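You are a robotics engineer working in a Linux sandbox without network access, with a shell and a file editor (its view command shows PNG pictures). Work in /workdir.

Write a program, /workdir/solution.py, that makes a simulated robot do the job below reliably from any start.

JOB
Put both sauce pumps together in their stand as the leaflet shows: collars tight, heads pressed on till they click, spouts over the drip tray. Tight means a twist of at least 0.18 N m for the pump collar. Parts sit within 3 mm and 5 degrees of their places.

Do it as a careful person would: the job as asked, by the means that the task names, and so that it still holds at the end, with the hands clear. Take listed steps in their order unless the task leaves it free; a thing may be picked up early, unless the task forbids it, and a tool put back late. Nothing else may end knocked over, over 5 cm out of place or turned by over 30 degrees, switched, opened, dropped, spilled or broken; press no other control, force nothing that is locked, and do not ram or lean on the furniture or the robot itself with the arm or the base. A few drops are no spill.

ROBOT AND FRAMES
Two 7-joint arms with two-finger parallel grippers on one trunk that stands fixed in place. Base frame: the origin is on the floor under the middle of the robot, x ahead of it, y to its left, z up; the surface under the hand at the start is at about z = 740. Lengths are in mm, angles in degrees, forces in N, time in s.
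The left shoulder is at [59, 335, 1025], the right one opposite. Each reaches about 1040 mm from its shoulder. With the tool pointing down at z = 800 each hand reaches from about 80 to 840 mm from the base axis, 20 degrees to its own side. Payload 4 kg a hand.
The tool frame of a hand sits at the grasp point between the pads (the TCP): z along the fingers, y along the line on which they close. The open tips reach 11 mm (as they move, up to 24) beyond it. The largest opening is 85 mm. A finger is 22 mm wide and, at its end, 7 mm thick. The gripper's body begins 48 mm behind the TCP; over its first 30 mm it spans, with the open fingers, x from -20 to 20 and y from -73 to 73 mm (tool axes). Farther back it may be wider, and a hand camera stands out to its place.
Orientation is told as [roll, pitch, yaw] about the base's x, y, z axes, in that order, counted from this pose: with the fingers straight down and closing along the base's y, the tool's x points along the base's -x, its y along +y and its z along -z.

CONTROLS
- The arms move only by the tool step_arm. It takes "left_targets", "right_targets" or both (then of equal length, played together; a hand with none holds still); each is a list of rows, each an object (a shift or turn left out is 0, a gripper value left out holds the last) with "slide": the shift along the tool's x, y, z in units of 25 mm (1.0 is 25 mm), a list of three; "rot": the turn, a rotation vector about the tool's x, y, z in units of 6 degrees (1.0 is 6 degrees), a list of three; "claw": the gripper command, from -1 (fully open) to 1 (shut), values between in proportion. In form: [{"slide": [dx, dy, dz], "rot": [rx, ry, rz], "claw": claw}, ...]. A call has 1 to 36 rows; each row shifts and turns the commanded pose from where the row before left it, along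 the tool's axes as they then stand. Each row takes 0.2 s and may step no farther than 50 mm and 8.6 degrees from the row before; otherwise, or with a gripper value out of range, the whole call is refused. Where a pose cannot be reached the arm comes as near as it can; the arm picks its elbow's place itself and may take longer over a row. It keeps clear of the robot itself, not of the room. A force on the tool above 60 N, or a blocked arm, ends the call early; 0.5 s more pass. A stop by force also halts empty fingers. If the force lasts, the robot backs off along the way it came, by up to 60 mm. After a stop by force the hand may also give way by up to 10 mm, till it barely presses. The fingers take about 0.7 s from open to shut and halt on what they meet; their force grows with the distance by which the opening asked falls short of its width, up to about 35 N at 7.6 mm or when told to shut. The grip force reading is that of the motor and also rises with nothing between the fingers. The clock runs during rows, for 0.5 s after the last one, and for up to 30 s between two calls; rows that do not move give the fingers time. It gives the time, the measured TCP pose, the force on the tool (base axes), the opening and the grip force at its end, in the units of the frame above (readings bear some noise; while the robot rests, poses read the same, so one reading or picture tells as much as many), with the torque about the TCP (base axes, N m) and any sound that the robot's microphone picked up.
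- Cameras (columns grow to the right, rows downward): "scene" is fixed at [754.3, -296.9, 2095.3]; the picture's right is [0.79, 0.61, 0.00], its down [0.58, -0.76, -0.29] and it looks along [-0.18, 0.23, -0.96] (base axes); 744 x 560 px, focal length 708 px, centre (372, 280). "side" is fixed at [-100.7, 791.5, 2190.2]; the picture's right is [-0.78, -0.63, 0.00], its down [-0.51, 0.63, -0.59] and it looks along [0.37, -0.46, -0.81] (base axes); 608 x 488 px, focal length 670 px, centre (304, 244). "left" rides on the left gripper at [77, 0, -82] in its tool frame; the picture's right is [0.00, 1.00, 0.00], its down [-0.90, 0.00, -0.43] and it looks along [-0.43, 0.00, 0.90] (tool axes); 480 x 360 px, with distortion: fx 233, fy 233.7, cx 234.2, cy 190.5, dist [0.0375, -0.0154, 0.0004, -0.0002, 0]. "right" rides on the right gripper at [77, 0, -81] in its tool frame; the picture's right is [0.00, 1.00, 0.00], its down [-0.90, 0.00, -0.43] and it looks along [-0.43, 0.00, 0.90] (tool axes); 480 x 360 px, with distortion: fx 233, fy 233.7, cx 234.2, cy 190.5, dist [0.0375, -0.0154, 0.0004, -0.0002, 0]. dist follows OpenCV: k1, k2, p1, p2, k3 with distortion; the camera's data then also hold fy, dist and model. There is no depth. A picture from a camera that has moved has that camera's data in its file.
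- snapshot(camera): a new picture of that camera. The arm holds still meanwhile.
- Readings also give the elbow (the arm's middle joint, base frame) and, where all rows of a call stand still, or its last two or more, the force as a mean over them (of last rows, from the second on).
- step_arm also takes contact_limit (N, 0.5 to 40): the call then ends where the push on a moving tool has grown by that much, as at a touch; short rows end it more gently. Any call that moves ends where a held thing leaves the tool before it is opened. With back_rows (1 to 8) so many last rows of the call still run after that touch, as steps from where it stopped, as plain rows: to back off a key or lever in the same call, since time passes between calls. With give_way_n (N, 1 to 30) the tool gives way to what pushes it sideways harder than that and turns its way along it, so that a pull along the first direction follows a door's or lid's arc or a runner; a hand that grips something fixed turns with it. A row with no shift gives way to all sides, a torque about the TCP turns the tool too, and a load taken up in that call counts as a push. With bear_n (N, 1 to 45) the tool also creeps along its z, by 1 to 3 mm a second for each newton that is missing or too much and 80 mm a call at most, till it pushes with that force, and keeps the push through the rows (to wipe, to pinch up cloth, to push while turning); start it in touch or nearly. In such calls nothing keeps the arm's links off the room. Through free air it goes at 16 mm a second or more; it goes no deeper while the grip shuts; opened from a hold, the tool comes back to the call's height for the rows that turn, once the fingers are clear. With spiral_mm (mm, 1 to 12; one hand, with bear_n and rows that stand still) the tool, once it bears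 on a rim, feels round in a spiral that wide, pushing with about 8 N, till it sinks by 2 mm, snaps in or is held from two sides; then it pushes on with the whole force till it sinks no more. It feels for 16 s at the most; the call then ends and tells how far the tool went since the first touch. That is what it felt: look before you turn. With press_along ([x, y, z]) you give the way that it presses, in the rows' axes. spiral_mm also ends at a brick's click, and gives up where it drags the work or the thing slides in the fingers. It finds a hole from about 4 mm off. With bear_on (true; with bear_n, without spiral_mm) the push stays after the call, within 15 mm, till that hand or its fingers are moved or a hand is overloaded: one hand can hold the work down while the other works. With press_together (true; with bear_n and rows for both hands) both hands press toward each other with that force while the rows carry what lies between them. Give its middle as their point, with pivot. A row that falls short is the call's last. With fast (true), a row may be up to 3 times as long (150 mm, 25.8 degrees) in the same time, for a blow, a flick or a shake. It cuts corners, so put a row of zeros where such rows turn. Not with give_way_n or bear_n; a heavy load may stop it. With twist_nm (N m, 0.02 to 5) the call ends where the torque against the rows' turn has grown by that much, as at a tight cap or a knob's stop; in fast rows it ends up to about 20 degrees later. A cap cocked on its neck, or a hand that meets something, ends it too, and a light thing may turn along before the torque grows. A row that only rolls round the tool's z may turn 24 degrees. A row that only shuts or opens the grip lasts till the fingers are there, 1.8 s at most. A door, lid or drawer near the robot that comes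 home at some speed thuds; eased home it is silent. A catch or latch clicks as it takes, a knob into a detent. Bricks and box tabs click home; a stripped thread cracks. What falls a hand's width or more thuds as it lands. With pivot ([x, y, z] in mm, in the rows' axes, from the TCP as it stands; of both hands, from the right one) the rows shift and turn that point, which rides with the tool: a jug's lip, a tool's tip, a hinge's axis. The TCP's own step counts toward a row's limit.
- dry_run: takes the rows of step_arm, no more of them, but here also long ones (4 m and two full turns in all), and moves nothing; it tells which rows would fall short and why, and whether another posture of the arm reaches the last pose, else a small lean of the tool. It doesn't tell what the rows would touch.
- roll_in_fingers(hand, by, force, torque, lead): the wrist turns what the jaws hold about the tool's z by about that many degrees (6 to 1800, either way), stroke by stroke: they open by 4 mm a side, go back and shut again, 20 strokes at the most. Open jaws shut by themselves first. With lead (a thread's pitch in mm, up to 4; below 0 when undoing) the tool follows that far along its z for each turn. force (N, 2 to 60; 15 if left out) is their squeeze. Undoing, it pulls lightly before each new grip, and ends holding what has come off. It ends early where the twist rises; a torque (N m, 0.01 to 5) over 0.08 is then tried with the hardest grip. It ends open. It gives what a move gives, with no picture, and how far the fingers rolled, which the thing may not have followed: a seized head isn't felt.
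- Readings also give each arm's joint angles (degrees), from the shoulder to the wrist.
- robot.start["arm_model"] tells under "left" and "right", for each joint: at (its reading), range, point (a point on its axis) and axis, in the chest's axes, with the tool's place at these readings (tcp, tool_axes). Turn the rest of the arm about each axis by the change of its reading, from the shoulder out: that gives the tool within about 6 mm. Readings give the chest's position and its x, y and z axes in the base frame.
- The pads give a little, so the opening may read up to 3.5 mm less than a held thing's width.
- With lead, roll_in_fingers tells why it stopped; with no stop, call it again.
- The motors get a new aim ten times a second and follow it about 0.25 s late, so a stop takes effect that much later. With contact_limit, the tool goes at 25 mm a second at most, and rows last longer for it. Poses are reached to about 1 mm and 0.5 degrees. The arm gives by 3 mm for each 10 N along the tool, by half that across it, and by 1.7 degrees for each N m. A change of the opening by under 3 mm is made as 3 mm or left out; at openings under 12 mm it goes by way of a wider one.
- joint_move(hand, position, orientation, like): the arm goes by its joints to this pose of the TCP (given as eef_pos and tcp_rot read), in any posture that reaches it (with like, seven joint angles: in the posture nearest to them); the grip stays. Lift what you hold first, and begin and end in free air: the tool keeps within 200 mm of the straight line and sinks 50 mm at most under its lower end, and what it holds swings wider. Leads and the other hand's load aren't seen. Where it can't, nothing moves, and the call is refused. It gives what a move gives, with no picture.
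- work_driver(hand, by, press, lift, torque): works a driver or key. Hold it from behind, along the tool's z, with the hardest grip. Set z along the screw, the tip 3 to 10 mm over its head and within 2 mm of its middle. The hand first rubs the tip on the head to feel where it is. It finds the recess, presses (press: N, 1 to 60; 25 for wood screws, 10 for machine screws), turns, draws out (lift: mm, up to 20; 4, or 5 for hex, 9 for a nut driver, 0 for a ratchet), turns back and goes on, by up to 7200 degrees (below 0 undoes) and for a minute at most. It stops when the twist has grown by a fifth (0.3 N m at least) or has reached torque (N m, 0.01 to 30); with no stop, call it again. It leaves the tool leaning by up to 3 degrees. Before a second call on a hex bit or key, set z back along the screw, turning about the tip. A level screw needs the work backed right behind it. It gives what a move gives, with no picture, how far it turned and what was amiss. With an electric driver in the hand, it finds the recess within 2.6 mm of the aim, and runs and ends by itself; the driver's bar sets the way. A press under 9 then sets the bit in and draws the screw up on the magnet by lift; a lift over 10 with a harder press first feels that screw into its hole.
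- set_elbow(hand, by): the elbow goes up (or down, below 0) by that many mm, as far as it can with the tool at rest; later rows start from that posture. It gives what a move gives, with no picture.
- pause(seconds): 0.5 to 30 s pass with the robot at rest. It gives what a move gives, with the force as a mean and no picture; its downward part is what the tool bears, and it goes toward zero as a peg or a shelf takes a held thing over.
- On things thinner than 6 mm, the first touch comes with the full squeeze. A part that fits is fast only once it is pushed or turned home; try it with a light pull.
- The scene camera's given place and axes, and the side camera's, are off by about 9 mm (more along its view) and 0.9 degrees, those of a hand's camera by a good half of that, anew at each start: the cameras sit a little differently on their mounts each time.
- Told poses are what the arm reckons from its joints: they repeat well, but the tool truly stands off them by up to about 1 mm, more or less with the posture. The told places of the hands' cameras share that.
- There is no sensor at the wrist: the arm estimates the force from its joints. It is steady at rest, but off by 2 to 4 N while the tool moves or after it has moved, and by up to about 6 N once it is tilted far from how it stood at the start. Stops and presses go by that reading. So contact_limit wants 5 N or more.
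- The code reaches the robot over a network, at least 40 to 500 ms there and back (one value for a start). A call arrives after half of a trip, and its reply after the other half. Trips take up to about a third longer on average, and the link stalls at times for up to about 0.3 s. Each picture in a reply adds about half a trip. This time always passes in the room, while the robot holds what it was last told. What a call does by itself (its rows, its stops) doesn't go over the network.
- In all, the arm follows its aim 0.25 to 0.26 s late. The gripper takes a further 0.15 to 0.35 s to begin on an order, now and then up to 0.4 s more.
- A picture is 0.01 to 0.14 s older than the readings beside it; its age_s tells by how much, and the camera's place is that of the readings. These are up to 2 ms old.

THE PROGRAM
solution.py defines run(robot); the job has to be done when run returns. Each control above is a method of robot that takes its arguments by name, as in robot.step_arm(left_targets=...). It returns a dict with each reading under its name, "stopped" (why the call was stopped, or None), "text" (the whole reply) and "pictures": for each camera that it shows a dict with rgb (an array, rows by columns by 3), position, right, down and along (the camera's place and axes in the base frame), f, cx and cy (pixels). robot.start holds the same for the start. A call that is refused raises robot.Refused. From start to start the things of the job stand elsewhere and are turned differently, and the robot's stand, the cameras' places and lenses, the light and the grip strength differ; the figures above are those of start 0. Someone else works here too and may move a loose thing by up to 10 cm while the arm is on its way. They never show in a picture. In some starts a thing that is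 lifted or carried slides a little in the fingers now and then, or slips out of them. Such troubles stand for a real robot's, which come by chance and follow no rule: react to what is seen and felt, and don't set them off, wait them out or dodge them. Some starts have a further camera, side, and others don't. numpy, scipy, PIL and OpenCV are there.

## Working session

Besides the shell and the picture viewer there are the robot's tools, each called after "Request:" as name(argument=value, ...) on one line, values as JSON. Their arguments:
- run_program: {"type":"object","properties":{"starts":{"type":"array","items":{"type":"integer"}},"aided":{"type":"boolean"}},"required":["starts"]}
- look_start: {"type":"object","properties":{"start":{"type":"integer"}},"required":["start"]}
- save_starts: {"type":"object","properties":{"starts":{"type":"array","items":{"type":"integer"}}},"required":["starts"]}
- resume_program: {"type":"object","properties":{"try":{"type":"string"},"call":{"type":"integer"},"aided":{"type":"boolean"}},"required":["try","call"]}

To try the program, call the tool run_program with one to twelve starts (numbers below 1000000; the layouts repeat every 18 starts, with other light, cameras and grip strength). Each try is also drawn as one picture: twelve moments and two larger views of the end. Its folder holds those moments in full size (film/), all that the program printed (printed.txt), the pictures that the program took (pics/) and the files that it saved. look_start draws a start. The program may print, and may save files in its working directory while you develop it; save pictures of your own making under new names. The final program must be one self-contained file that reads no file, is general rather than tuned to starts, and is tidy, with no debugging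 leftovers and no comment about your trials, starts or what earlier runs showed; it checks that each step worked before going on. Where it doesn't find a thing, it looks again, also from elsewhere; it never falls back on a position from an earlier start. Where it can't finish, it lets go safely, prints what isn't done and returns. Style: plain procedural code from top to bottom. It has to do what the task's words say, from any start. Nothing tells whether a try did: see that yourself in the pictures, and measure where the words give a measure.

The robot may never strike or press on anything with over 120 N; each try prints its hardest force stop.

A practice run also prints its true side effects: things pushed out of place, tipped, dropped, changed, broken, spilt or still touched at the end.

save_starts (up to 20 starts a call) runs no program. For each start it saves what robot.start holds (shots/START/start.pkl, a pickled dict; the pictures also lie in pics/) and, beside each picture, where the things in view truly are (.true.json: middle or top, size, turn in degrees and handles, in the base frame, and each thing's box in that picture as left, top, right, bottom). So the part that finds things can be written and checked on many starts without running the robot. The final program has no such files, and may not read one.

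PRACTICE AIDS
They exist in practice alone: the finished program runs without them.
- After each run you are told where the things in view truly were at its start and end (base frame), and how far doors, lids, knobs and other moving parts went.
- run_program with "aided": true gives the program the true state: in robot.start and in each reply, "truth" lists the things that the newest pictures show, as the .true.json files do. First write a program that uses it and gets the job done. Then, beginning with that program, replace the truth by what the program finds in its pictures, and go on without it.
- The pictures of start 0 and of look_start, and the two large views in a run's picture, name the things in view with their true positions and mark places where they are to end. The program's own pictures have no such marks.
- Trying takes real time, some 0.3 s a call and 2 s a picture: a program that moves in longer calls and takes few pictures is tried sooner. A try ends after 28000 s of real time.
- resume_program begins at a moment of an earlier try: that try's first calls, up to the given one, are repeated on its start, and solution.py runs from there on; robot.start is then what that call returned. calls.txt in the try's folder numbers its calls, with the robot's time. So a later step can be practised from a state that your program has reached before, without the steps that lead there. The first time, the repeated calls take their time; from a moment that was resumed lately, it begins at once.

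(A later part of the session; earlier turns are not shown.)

View /workdir/v/scenes0.png

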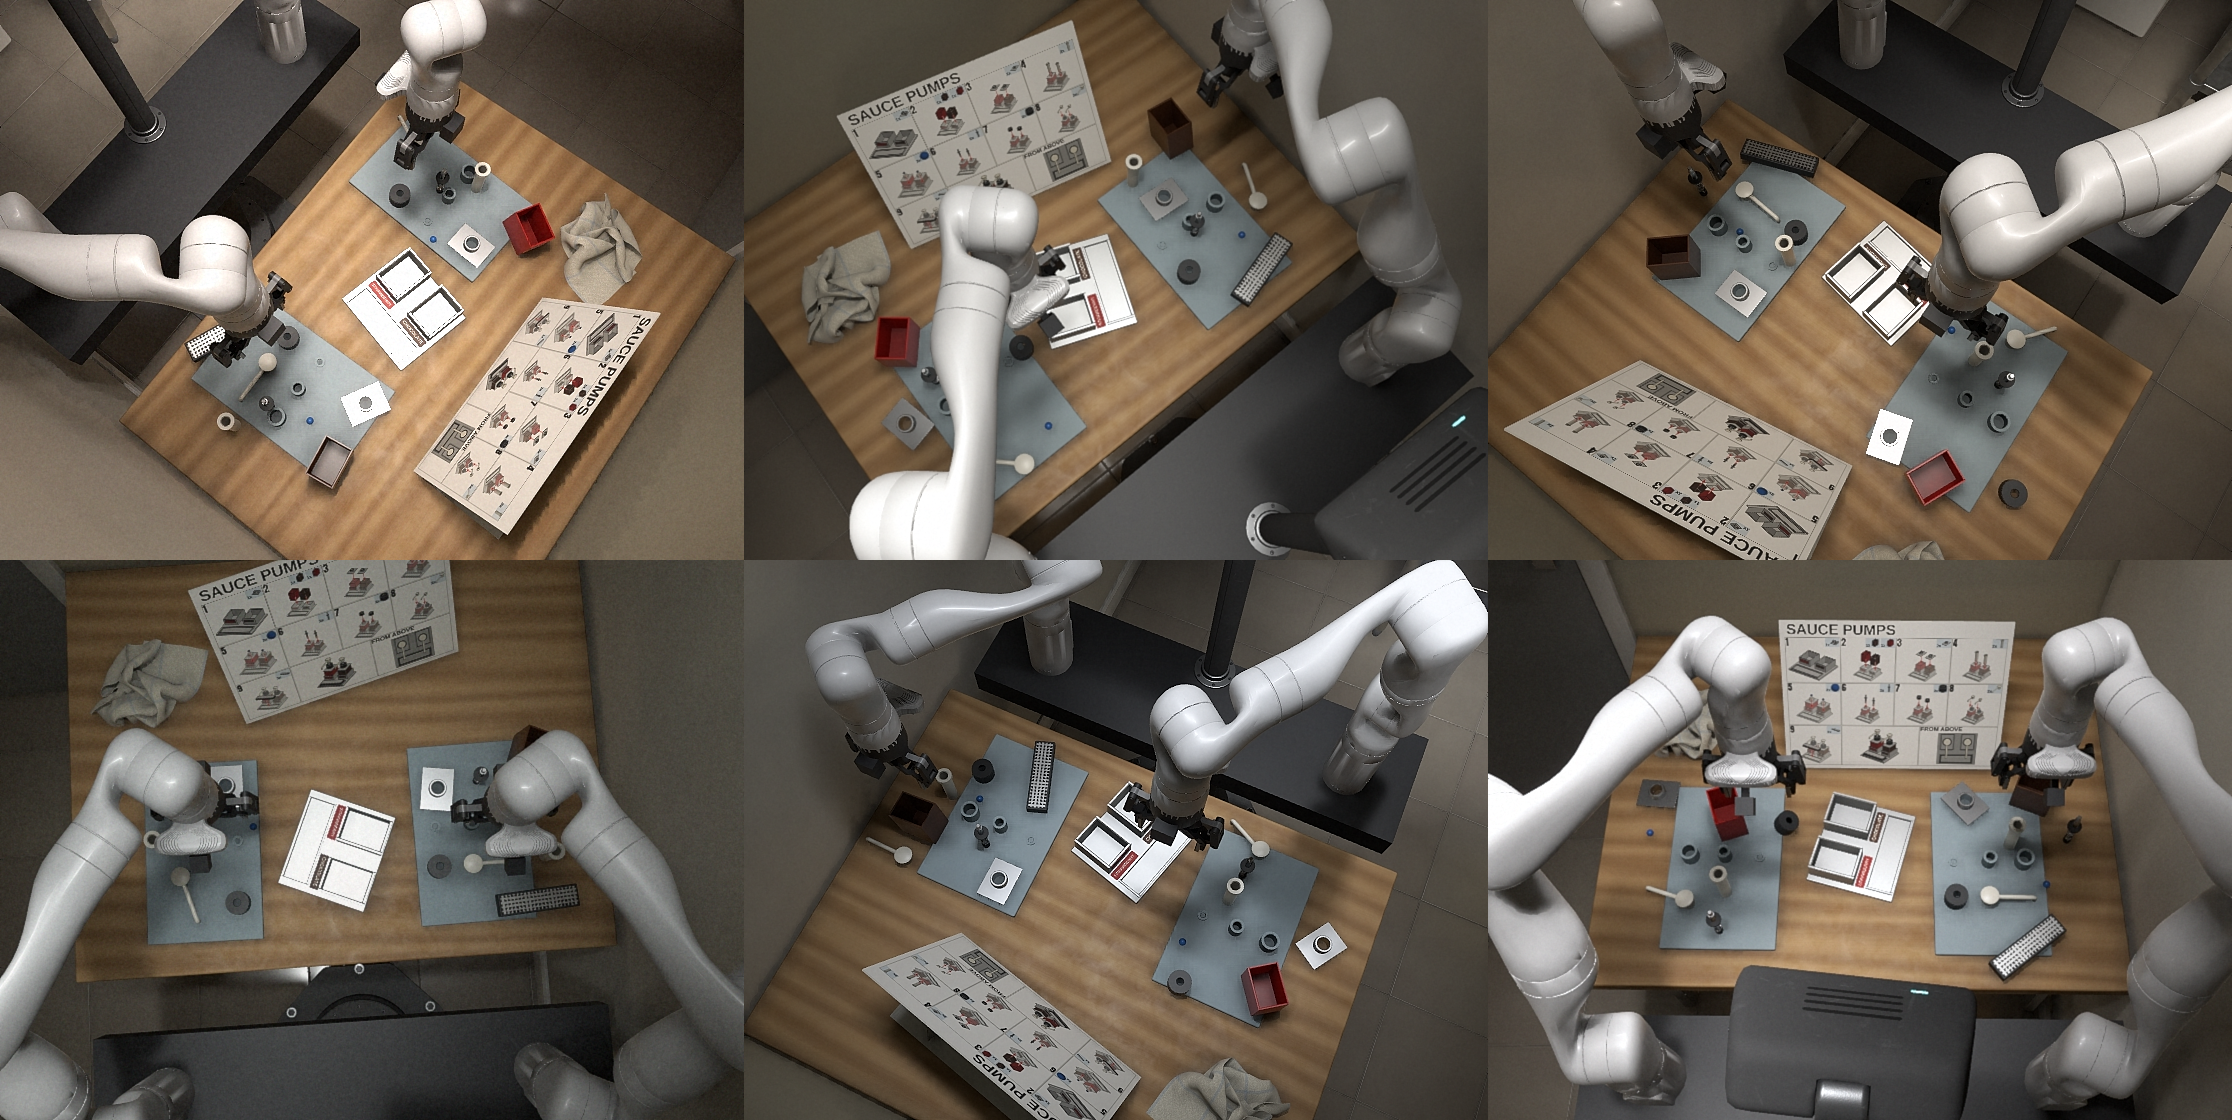

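View /workdir/v/leaf.png

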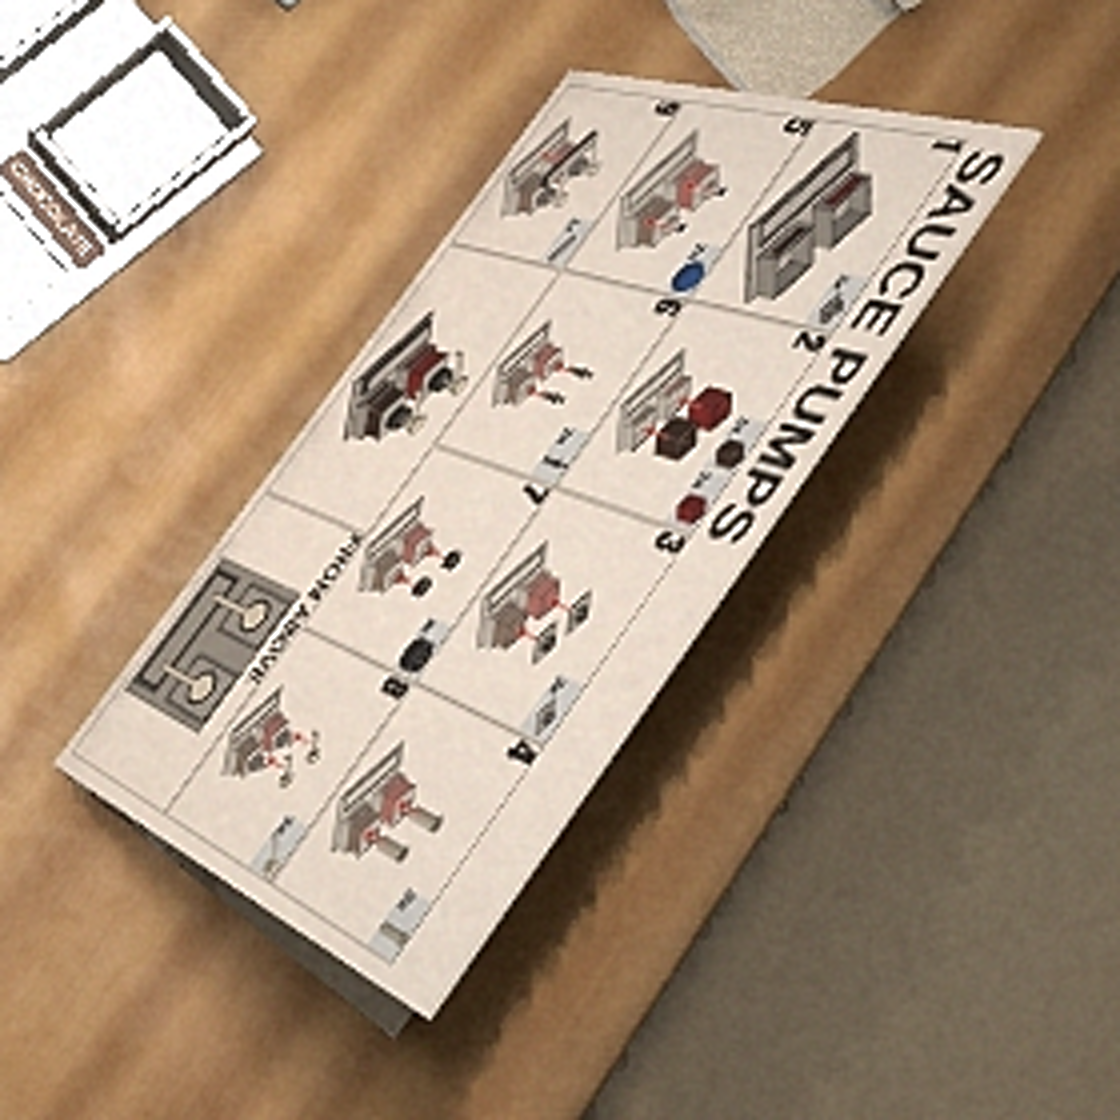

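```bash
cd /workdir && python3 -c "
import json,glob
allt={}
for s in range(18):
    things={}
    for f in glob.glob(f'/workdir/shots/{s}/pics/*.true.json'):
        for o in json.load(open(f))['things']:
            things[(o['name'],tuple(o['centre']))]=o
    st=[o for o in things.values() if o['name']=='pump stand'][0]
    print(s,len(things),'stand',st['centre'][:2],st['yaw'],'|',[(o['name'].split()[-1],int(o['tilt'])) for o in things.values() if o['tilt']>0])
    for o in things.values(): allt.setdefault(o['name'],[]).append(o['centre'])
import numpy as np
for k,v in allt.items():
    v=np.array(v); print(k,len(v),v.min(0),v.max(0), np.abs(v[:,1]).min())
"
```

```text
0 16 stand [618.0, 5.0] -14.0 | [('jar', 11), ('head', 7)]
1 16 stand [482.0, -4.0] -21.0 | [('lid', 5), ('barrel', 87), ('jar', 13)]
2 16 stand [454.0, 11.0] -100.0 | [('tray', 12), ('head', 7)]
3 16 stand [473.0, 5.0] 157.0 | [('jar', 10), ('tray', 8)]
4 16 stand [375.0, 2.0] 164.0 | [('jar', 9), ('head', 7)]
5 16 stand [485.0, -7.0] -15.0 | [('lid', 3), ('collar', 27), ('head', 7)]
6 16 stand [511.0, -12.0] -95.0 | [('collar', 21)]
7 16 stand [462.0, -23.0] -93.0 | [('collar', 22)]
8 16 stand [472.0, -53.0] -143.0 | []
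9 16 stand [545.0, -57.0] -91.0 | [('jar', 14), ('lid', 3), ('collar', 16), ('head', 7)]
10 16 stand [493.0, -4.0] 180.0 | [('jar', 16), ('tray', 21), ('head', 7), ('head', 7)]
11 16 stand [412.0, 2.0] -33.0 | [('head', 7)]
12 16 stand [359.0, 2.0] -121.0 | [('lid', 15), ('ball', 73)]
13 16 stand [511.0, -38.0] -180.0 | [('lid', 8), ('jar', 16), ('collar', 22), ('head', 7)]
14 16 stand [622.0, -3.0] 105.0 | [('barrel', 87)]
15 16 stand [500.0, -1.0] -79.0 | [('jar', 8)]
16 16 stand [502.0, -62.0] -93.0 | [('jar', 12), ('jar', 8)]
17 16 stand [558.0, -5.0] 167.0 | [('jar', 9), ('jar', 10), ('collar', 26)]
pump stand 18 [359. -62. 762.] [622.  11. 762.] 1.0
strawberry jar 18 [436. 178. 784.] [729. 329. 789.] 178.0
jar lid 36 [ 416. -397.  752.] [682. 407. 762.] 109.0
pump barrel 36 [ 297. -430.  753.] [752. 316. 796.] 156.0
valve ball 36 [ 318. -401.  747.] [665. 401. 757.] 81.0
pump plunger 36 [ 283. -414.  791.] [586. 328. 801.] 211.0
chocolate jar 18 [ 513. -443.  779.] [ 685. -289.  789.] 289.0
drip tray 18 [ 266. -350.  756.] [ 385. -198.  759.] 198.0
pump collar 36 [ 342. -329.  753.] [637. 401. 763.] 78.0
pump head 36 [ 278. -449.  753.] [604. 346. 763.] 160.0
```

View /workdir/v/scenes1.png

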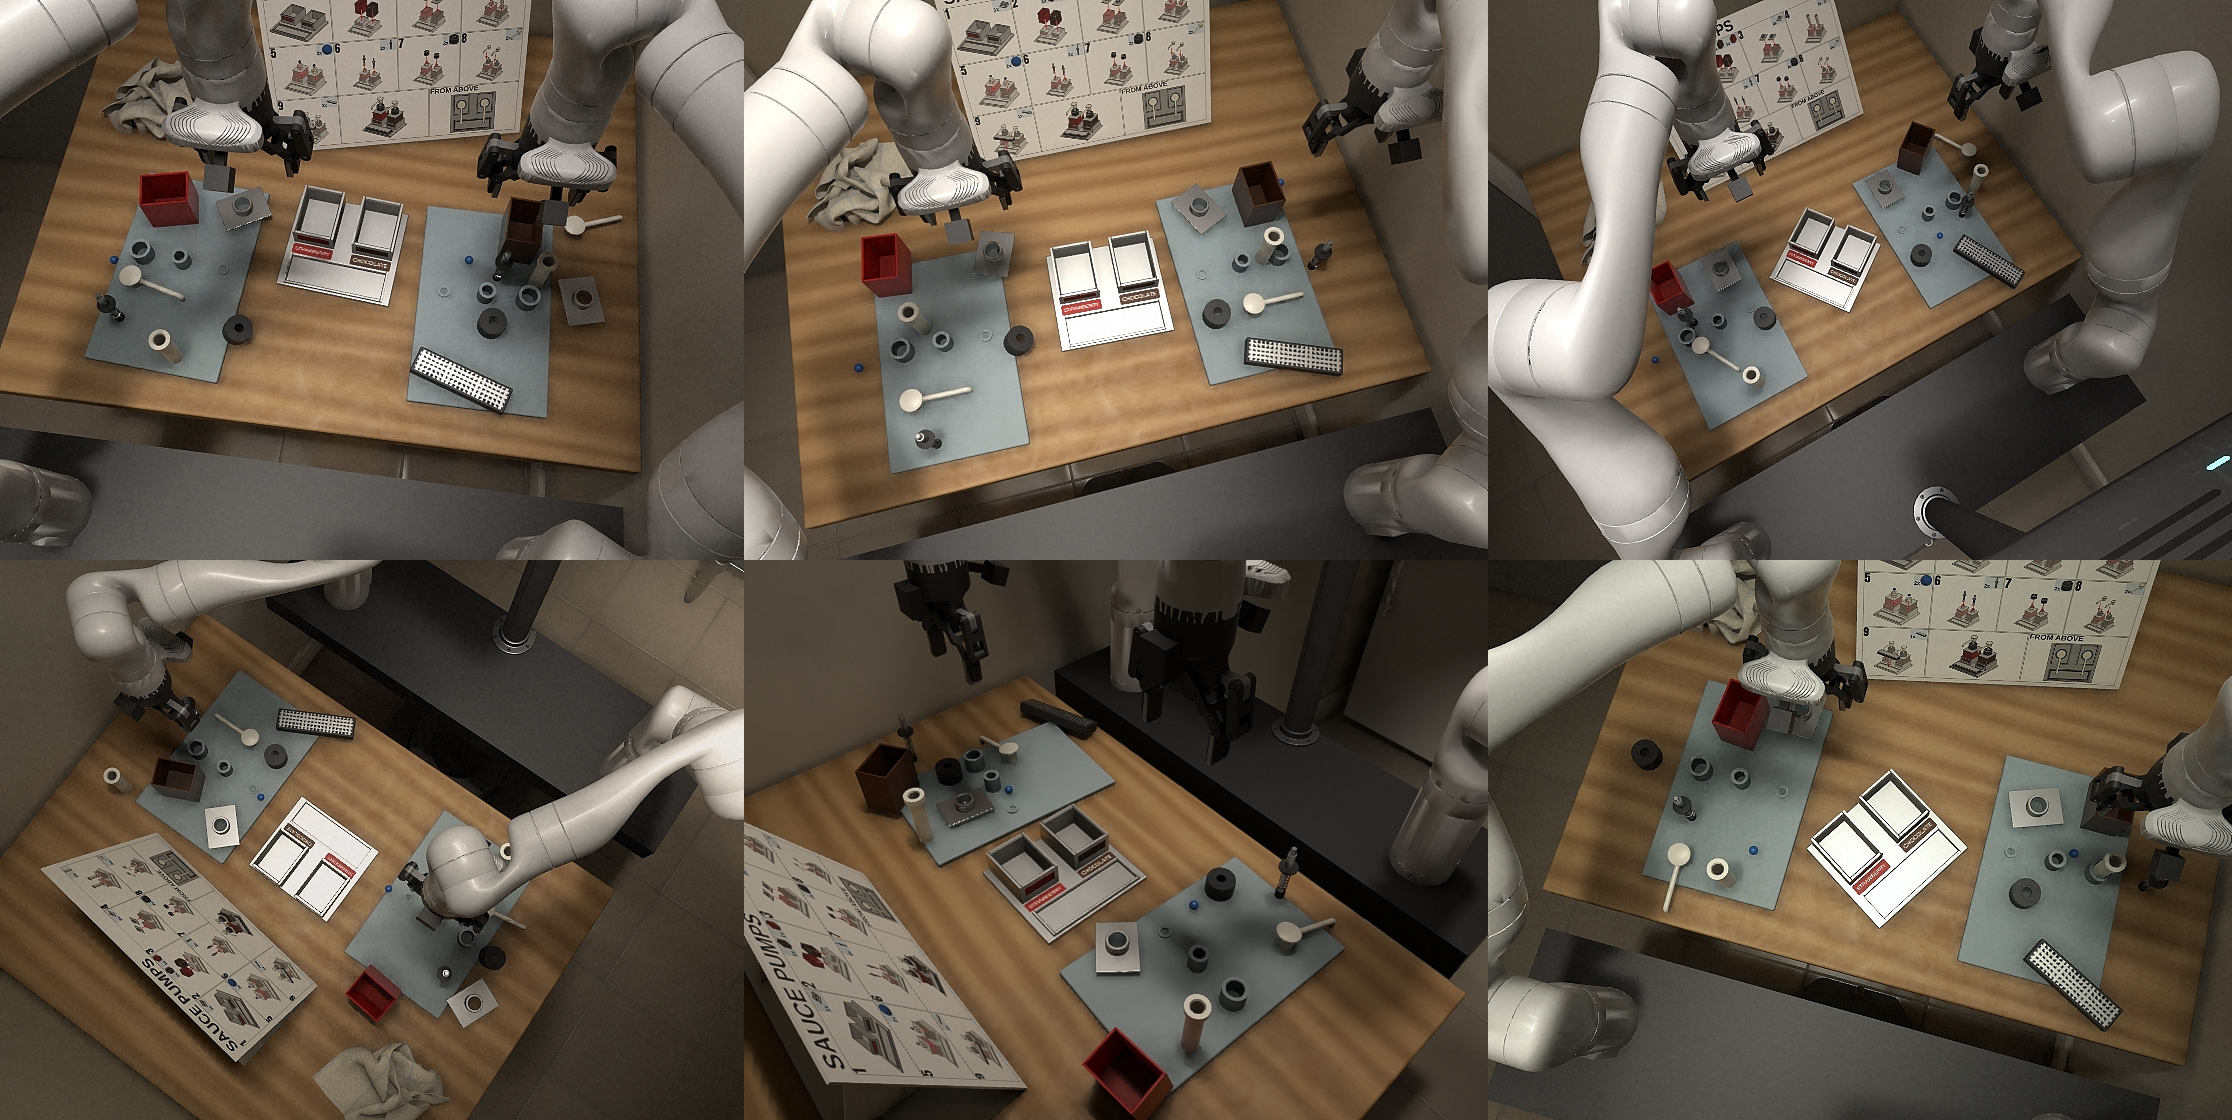

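View /workdir/v/scenes2.png

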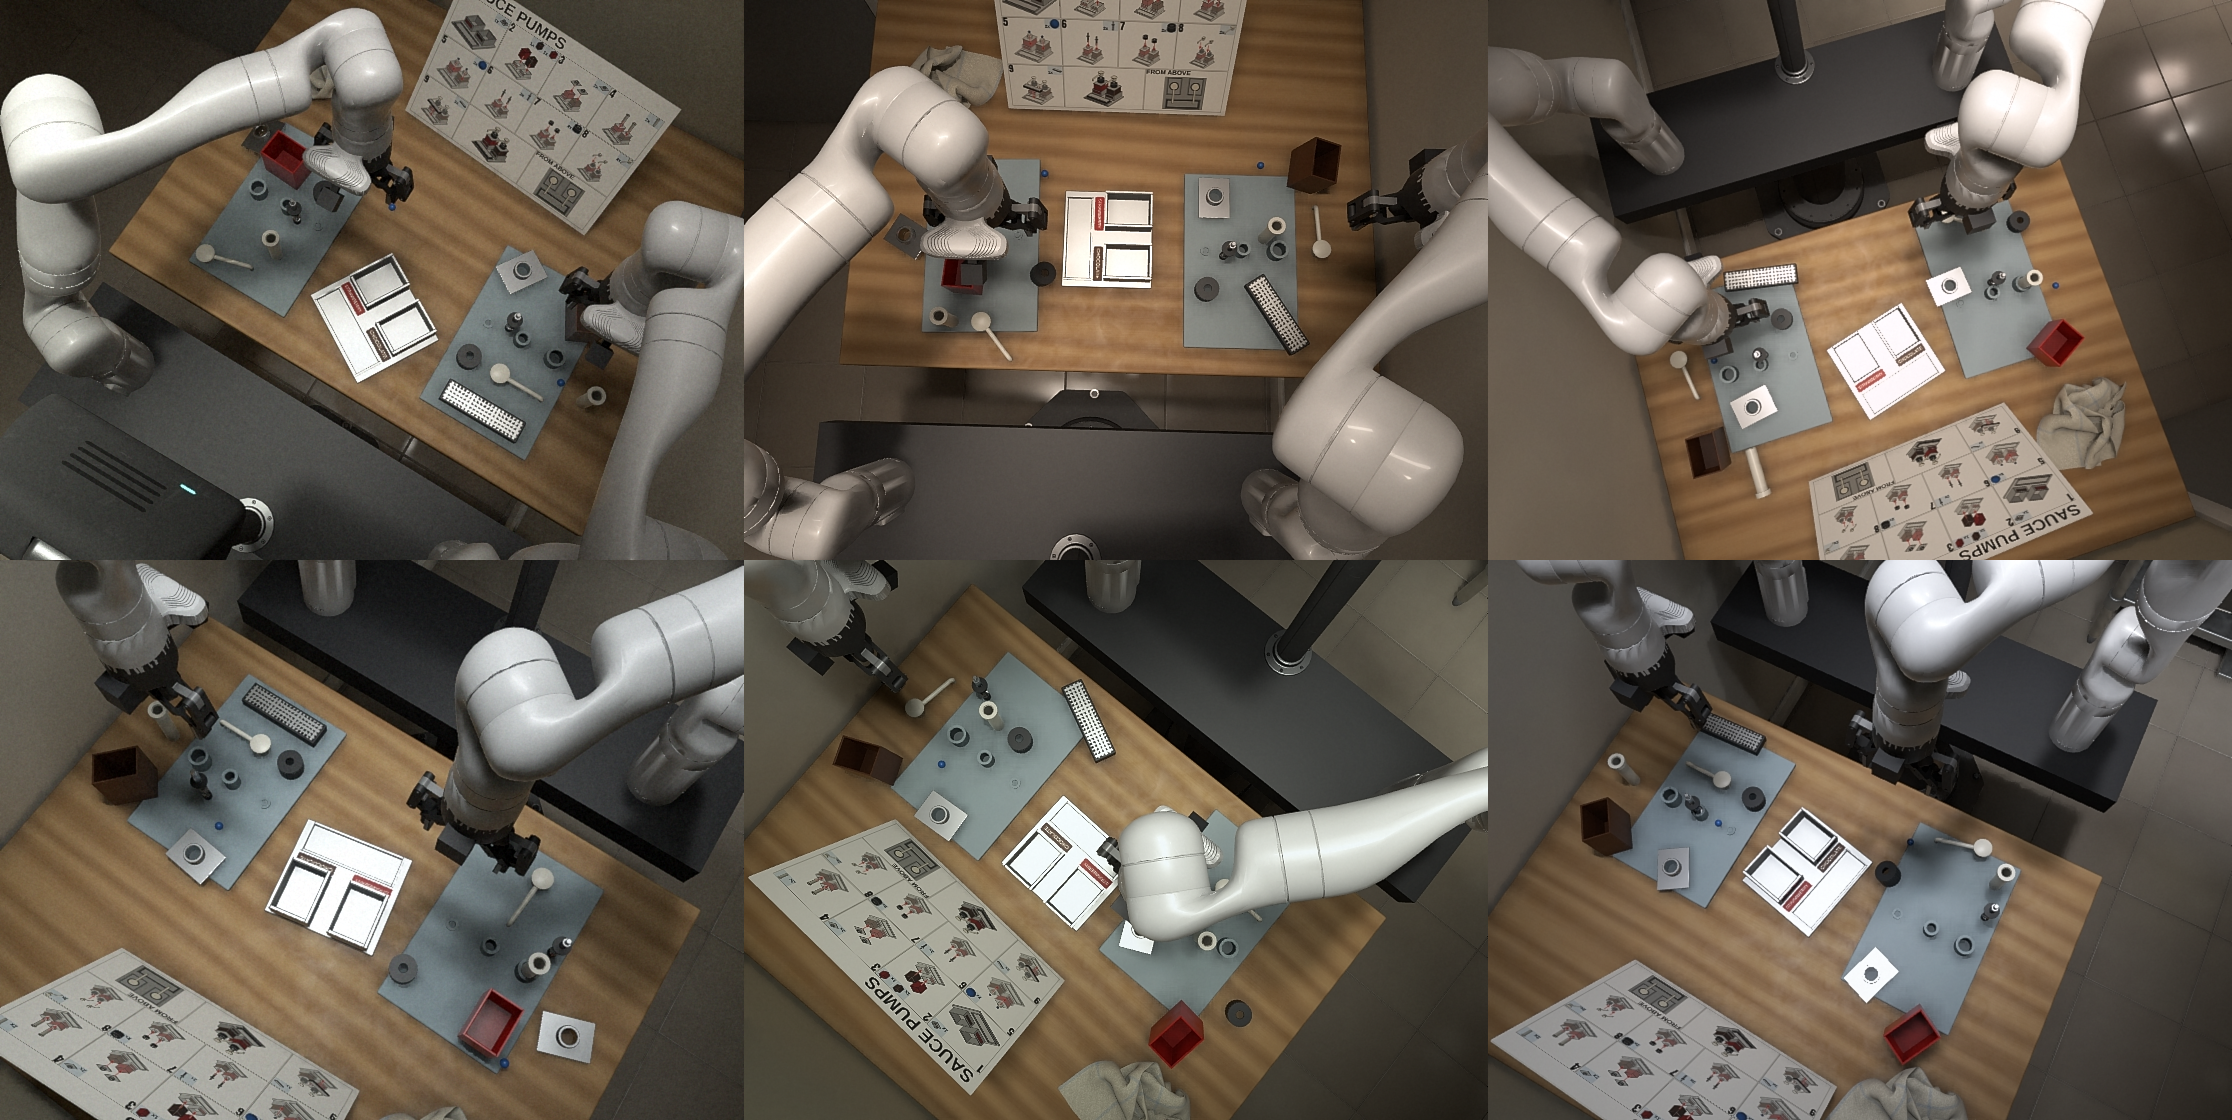

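```bash
cd /workdir && cat > lib0.py <<'EOF'
import numpy as np, cv2, pickle, time
from scipy.spatial.transform import Rotation as Rot
R0=np.diag([-1.,1.,-1.])
def rpy2R(r): return Rot.from_euler('xyz',r,degrees=True).as_matrix()@R0
def R2rpy(R): return Rot.from_matrix(R@R0).as_euler('xyz',degrees=True)
def rz(a): return Rot.from_euler('z',a,degrees=True).as_matrix()
def rx(a): return Rot.from_euler('x',a,degrees=True).as_matrix()
def ry(a): return Rot.from_euler('y',a,degrees=True).as_matrix()
def down(yaw,pitch=0): return rz(yaw)@ry(pitch)@R0
S={}
def pose(h): return np.array(S['r'][h+'_eef_pos'],float), rpy2R(S['r'][h+'_tcp_rot'])
def rows(p0,Ra,p1,Rb,step=40,ang=8,claw=None):
    rv=Rot.from_matrix(Ra.T@Rb).as_rotvec()
    n=int(max(1,np.ceil(np.linalg.norm(p1-p0)/step),np.ceil(np.degrees(np.linalg.norm(rv))/ang)))
    out=[];R=Ra
    for i in range(n):
        r={'slide':(R.T@(p1-p0)/n/25).tolist(),'rot':(np.degrees(rv)/n/6).tolist()}
        if claw is not None: r['claw']=claw
        out.append(r); R=R@Rot.from_rotvec(rv/n).as_matrix()
    return out
def step(h,rs,**kw):
    for i in range(0,len(rs),36):
        S['r']=S['robot'].step_arm(**{h+'_targets':rs[i:i+36]},**kw)
        if S['r']['stopped']: print('STOP',S['r']['stopped']);break
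    return S['r']
def move(h,p,R=None,step_=40,claw=None,ang=8,**kw):
    p0,Ra=pose(h)
    if R is None: R=Ra
    return step(h,rows(p0,Ra,np.array(p,float),R,step_,ang,claw),**kw)
def snap(h):
    r=S['robot'].snapshot(camera=h)
    return r
def camlook(h,target,dist,yaw,elev):
    # camera looks at target from dist, elevation elev (90 = straight down)
    R=down(yaw,25.5-(90-elev))
    al=R@np.array([-0.431,0,0.902])
    c=np.array(target,float)-al*dist
    return c-R@np.array([77,0,-82.]),R
EOF
cat > body.py <<'EOF'
def run(robot):
    S['robot']=robot; S['r']=robot.start
    print([m for m in dir(robot) if not m.startswith('_')])
    print(robot.start.get('truth'))
    t=time.time()
    r=move('right',[450,-400,1100],down(0))
    print(r['text'],list(r['pictures']),r.keys(),time.time()-t)
    t=time.time()
    r=snap('left'); print(r['text'],list(r['pictures']),r.keys(),time.time()-t)
    for y in (140,50,-40,-130):
      for tgt in ([900,y,900],[830,y,800]):
        p,R=camlook('left',tgt,230,0,40)
        print(p)
        p[2]=max(p[2],930)
        r=move('left',p,R)
        print(r['left_eef_pos'],r['left_tcp_rot'],r['time'],list(r['pictures']))
        if 'left' not in r['pictures']: snap('left')
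EOF
cat lib0.py body.py > solution.py
```

```text
(no output)
```

Request:
run_program(starts=[7], aided=true)

```text
start 7: the program ran to its end; ended at 21 s after 18 calls; force stops 0; side effects: none; picture: runs/002_start7/film.png
truly, at the start (base frame, mm): pump stand middle [462.0, -23.0, 762.0], turned -93.0 degrees; strawberry jar middle [574.0, 311.0, 789.0], turned -96.0 degrees; jar lid middle [569.0, 146.0, 762.0], turned 70.0 degrees; pump barrel middle [470.0, 276.0, 796.0], turned 163.0 degrees; valve ball middle [433.0, 387.0, 747.0], turned -127.0 degrees; pump plunger middle [288.0, 284.0, 801.0], turned 144.0 degrees; chocolate jar middle [555.0, -300.0, 789.0], turned -90.0 degrees; jar lid middle [568.0, -206.0, 762.0], turned 116.0 degrees; pump barrel middle [458.0, -283.0, 796.0], turned 160.0 degrees; valve ball middle [588.0, -361.0, 747.0], turned 73.0 degrees; pump plunger middle [428.0, -364.0, 791.0], turned -172.0 degrees; drip tray middle [286.0, -277.0, 759.0], turned -111.0 degrees; pump collar middle [413.0, 134.0, 760.0], turned 21.0 degrees; pump head middle [356.0, 271.0, 763.0], turned -1.0 degrees; pump collar middle [380.0, -180.0, 763.0], turned -90.0 degrees; pump head middle [380.0, -276.0, 763.0], turned 0.0 degrees
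truly, at the end (base frame, mm): pump stand middle [462.0, -23.0, 762.0], turned -93.0 degrees; strawberry jar middle [574.0, 311.0, 789.0], turned -96.0 degrees; jar lid middle [569.0, 146.0, 762.0], turned 70.0 degrees; pump barrel middle [470.0, 276.0, 796.0], turned 163.0 degrees; valve ball middle [433.0, 387.0, 747.0], turned -127.0 degrees; pump plunger middle [288.0, 284.0, 801.0], turned 144.0 degrees; chocolate jar middle [555.0, -300.0, 789.0], turned -90.0 degrees; jar lid middle [568.0, -206.0, 762.0], turned 116.0 degrees; pump barrel middle [458.0, -283.0, 796.0], turned 160.0 degrees; valve ball middle [588.0, -361.0, 747.0], turned 73.0 degrees; pump plunger middle [428.0, -364.0, 791.0], turned -172.0 degrees; drip tray middle [286.0, -277.0, 759.0], turned -111.0 degrees; pump collar middle [413.0, 134.0, 760.0], turned 21.0 degrees; pump head middle [356.0, 271.0, 763.0], turned -1.0 degrees; pump collar middle [380.0, -180.0, 763.0], turned -90.0 degrees; pump head middle [380.0, -276.0, 763.0], turned 0.0 degrees
2.0, 27.0], 'yaw': 21.0, 'tilt': 22, 'foot_top_z': [737.0, 783.0]}, {'name': 'pump head', 'centre': [356.0, 271.0, 763.0], 'size': [34.0, 106.0, 27.0], 'yaw': -1.0, 'tilt': 0, 'foot_top_z': [750.0, 777.0]}, {'name': 'pump collar', 'centre': [380.0, -180.0, 763.0], 'size': [42.0, 42.0, 27.0], 'yaw': -90.0, 'tilt': 0, 'foot_top_z': [750.0, 777.0]}, {'name': 'pump head', 'centre': [380.0, -276.0, 763.0], 'size': [34.0, 106.0, 27.0], 'yaw': 0.0, 'tilt': 0, 'foot_top_z': [750.0, 777.0]}]
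time: 1.3
left_eef_pos: [524.6, 141.8, 1012.4]
left_tcp_rot: [0.0, 0.0, 0.0]
left_contact_force: [-0.1, -0.1, 0.2]
left_torque: [0.08, 0.05, 0.0]
left_width: 85.3
left_grasp_force: 0.1
left_joint angles: [-0.7, 33.2, -40.0, 75.1, 21.0, 79.0, 141.5]
left_elbow: [287.0, 339.1, 1379.0]
right_eef_pos: [449.8, -400.2, 1100.2]
right_tcp_rot: [0.0, -0.3, 0.0]
right_contact_force: [-0.5, -0.5, 0.6]
right_torque: [0.15, -0.05, -0.12]
right_width: 85.3
right_grasp_force: 0.0
right_joint angles: [31.7, 14.6, 55.8, 85.3, -12.2, 86.2, -155.9]
right_elbow: [159.0, -279.1, 1430.9]
right joints allow a turn about the tool's z of: [60.0, -340.0]
chest position: [-0.1, 0.1, 1024.7]
chest axes: [[1.0, 0.0, 0.0], [0.0, 1.0, 0.0], [0.0, 0.0, 1.0]] [] dict_keys(['stopped', 'text', 'time', 'left_eef_pos', 'left_tcp_rot', 'left_contact_force', 'left_torque', 'left_width', 'left_grasp_force', 'left_joint angles', 'left_elbow', 'right_eef_pos', 'right_tcp_rot', 'right_contact_force', 'right_torque', 'right_width', 'right_grasp_force', 'right_joint angles', 'right_elbow', "right joints allow a turn about the tool's z of", 'chest position', 'chest axes', 'truth', 'pictures']) 0.4337923526763916
taken ['left'] dict_keys(['stopped', 'text', 'taken', 'truth', 'pictures']) 0.39438390731811523
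[ 827.83514285  140.         1004.98657958]
[827.3, 140.1, 1006.5] [0.1, -24.6, -0.1] 4.7 []
[757.83514285 140.         904.98657958]
[758.8, 139.8, 928.9] [-0.2, -24.3, 0.2] 7.4 []
[ 827.83514285   50.         1004.98657958]
[821.4, 55.5, 999.1] [0.0, -24.7, 0.0] 9.8 []
[757.83514285  50.         904.98657958]
[757.7, 50.7, 930.7] [-0.1, -24.8, 0.0] 12.1 []
[ 827.83514285  -40.         1004.98657958]
[800.8, -5.2, 974.8] [-0.1, -24.7, 0.0] 14.4 []
[757.83514285 -40.         904.98657958]
[757.0, -39.6, 931.2] [-0.1, -24.7, 0.0] 16.3 []
[ 827.83514285 -130.         1004.98657958]
[774.8, -62.4, 950.0] [-0.1, -24.5, 0.0] 19.3 []
[ 757.83514285 -130.          904.98657958]
[770.7, -73.9, 945.7] [-0.1, -24.8, -0.1] 20.9 []
```

```bash
cd /workdir && ls runs/002_start7 runs/002_start7/pics; cat runs/002_start7/calls.txt | head; head -c 600 runs/002_start7/printed.txt; python3 -c "
import cv2,glob,numpy as np
fs=sorted(glob.glob('runs/002_start7/pics/*left.png'))
print(fs)
ims=[cv2.imread(f) for f in fs[-8:]]
cv2.imwrite('v/a.png',np.vstack([np.hstack(ims[0:8:2]),np.hstack(ims[1:8:2])]))
"
```

```text
runs/002_start7:
calls.txt
film
film.png
pics
printed.txt
solution.py

runs/002_start7/pics:
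000_left.json
000_left.png
000_right.json
000_right.png
000_scene.json
000_scene.png
000_side.json
000_side.png
002_left.json
002_left.png
004_left.json
004_left.png
007_left.json
007_left.png
009_left.json
009_left.png
011_left.json
011_left.png
014_left.json
014_left.png
016_left.json
016_left.png
018_left.json
018_left.png
021_left.json
021_left.png
1 1.3 s step_arm
2 1.5 s snapshot
3 4.7 s step_arm
4 4.9 s snapshot
5 7.4 s step_arm
6 7.6 s snapshot
7 9.8 s step_arm
8 10.0 s snapshot
9 12.1 s step_arm
10 12.3 s snapshot
['Refused', 'start']
[{'name': 'pump stand', 'centre': [462.0, -23.0, 762.0], 'size': [184.0, 166.0, 45.0], 'yaw': -93.0, 'tilt': 0, 'foot_top_z': [740.0, 785.0]}, {'name': 'strawberry jar', 'centre': [574.0, 311.0, 789.0], 'size': [54.0, 74.0, 78.0], 'yaw': -96.0, 'tilt': 0, 'foot_top_z': [750.0, 828.0]}, {'name': 'jar lid', 'centre': [569.0, 146.0, 762.0], 'size': [58.0, 78.0, 24.0], 'yaw': 70.0, 'tilt': 0, 'foot_top_z': [750.0, 774.0]}, {'name': 'pump barrel', 'centre': [470.0, 276.0, 796.0], 'size': [30.0, 29.0, 93.0], 'yaw': 163.0, 'tilt': 0, 'foot_top_z': [750.0, 843.0]}, {'name': 'valve['runs/002_start7/pics/000_left.png', 'runs/002_start7/pics/002_left.png', 'runs/002_start7/pics/004_left.png', 'runs/002_start7/pics/007_left.png', 'runs/002_start7/pics/009_left.png', 'runs/002_start7/pics/011_left.png', 'runs/002_start7/pics/014_left.png', 'runs/002_start7/pics/016_left.png', 'runs/002_start7/pics/018_left.png', 'runs/002_start7/pics/021_left.png']
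```

View /workdir/v/a.png

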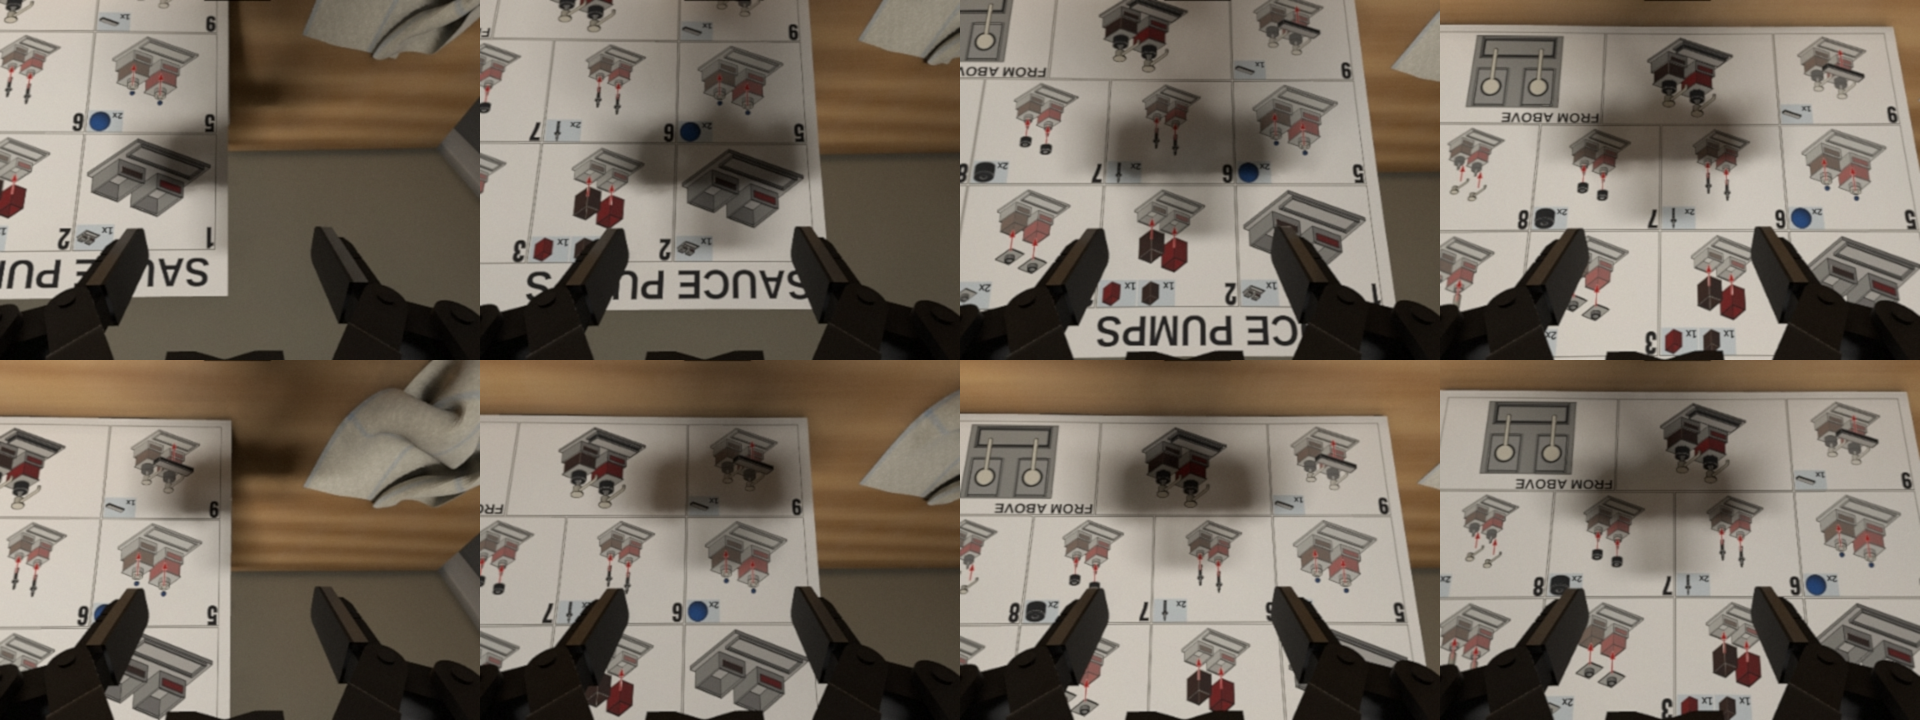

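```bash
cd /workdir && python3 -c "
import cv2,glob,numpy as np
a=cv2.imread('runs/002_start7/pics/018_left.png')[::-1,::-1]
cv2.imwrite('v/a.png',cv2.resize(a[30:345,30:480],None,fx=3,fy=3,interpolation=cv2.INTER_CUBIC))
"
```

```text
(no output)
```

View /workdir/v/a.png

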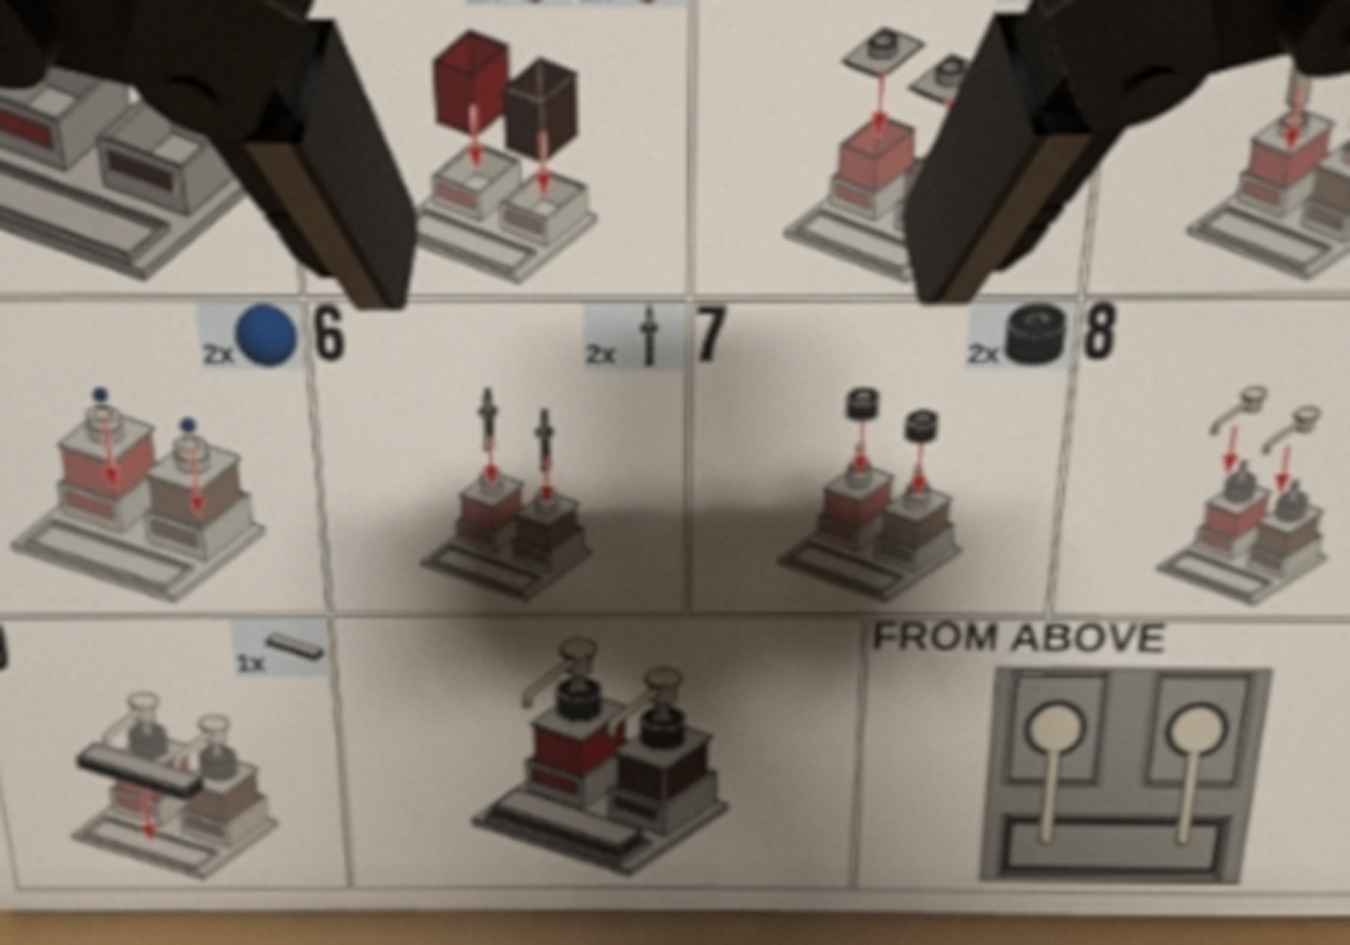

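Request:
look_start(start=7)

```text
time: 0.0
left_eef_pos: [524.5, 141.9, 1012.4]
left_tcp_rot: [0.0, 0.0, 0.0]
left_contact_force: [0.0, 0.0, 0.0]
left_torque: [0.0, 0.0, 0.0]
left_width: 85.3
left_grasp_force: 0.1
left_joint angles: [-0.7, 33.1, -40.0, 75.1, 21.0, 79.0, 141.5]
left_elbow: [287.0, 340.1, 1378.9]
right_eef_pos: [508.5, -366.6, 1002.0]
right_tcp_rot: [0.0, -0.1, 0.0]
right_contact_force: [0.0, 0.0, 0.0]
right_torque: [0.0, 0.0, 0.0]
right_width: 85.3
right_grasp_force: 0.0
right_joint angles: [29.2, 26.7, 51.7, 89.4, -21.5, 74.3, -154.5]
right_elbow: [233.1, -241.9, 1398.1]
chest position: [-0.1, 0.1, 1024.7]
chest axes: [[1.0, 0.0, 0.0], [0.0, 1.0, 0.0], [0.0, 0.0, 1.0]]
pictures: runs/003_start7/pics/000_scene.png, runs/003_start7/pics/000_right.png, runs/003_start7/pics/000_left.png, runs/003_start7/pics/000_side.png
```

```bash
cd /workdir && cat > body.py <<'EOF'
def run(robot):
    S['robot']=robot; S['r']=robot.start
    def view(h,tgt,dist,yaw,elev):
        p,R=camlook(h,tgt,dist,yaw,elev)
        p0,Ra=pose(h)
        if np.linalg.norm(p-p0)>60:
            move(h,[p0[0],p0[1],max(p0[2],930)])
            move(h,[p[0],p[1],max(p[2],930)],R)
        r=move(h,p,R)
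        print(h,tgt,p.round(),r[h+'_eef_pos'],r[h+'_tcp_rot'],r.get(h+" joints allow a turn about the tool's z of"))
        snap(h)
    move('right',[450,-450,1050],down(0))
    # stand
    view('left',[462,-23,770],190,0,90)
    view('left',[462,-23,770],190,0,45)
    view('left',[462,-23,770],190,-60,45)
    view('left',[462,-23,770],190,-90,35)
    view('left',[569,146,765],140,0,70)
    view('left',[569,146,765],140,-30,40)
    view('left',[413,134,765],140,0,70)
    view('left',[413,134,765],150,40,40)
    view('left',[288,284,810],150,0,80)
    view('left',[288,284,800],150,60,30)
    view('left',[356,271,765],160,80,35)
    view('left',[470,276,800],160,80,35)
    view('left',[470,276,840],130,0,88)
    view('left',[574,311,800],160,0,70)
    move('left',[500,400,1050],down(0))
    view('right',[286,-277,760],170,0,85)
    view('right',[286,-277,760],170,-80,35)
    view('right',[428,-364,800],150,70,25)
    view('right',[380,-276,765],160,0,88)
    view('right',[380,-180,765],140,0,88)
    view('right',[568,-206,765],140,0,88)
EOF
cat lib0.py body.py > solution.py
```

```text
(no output)
```

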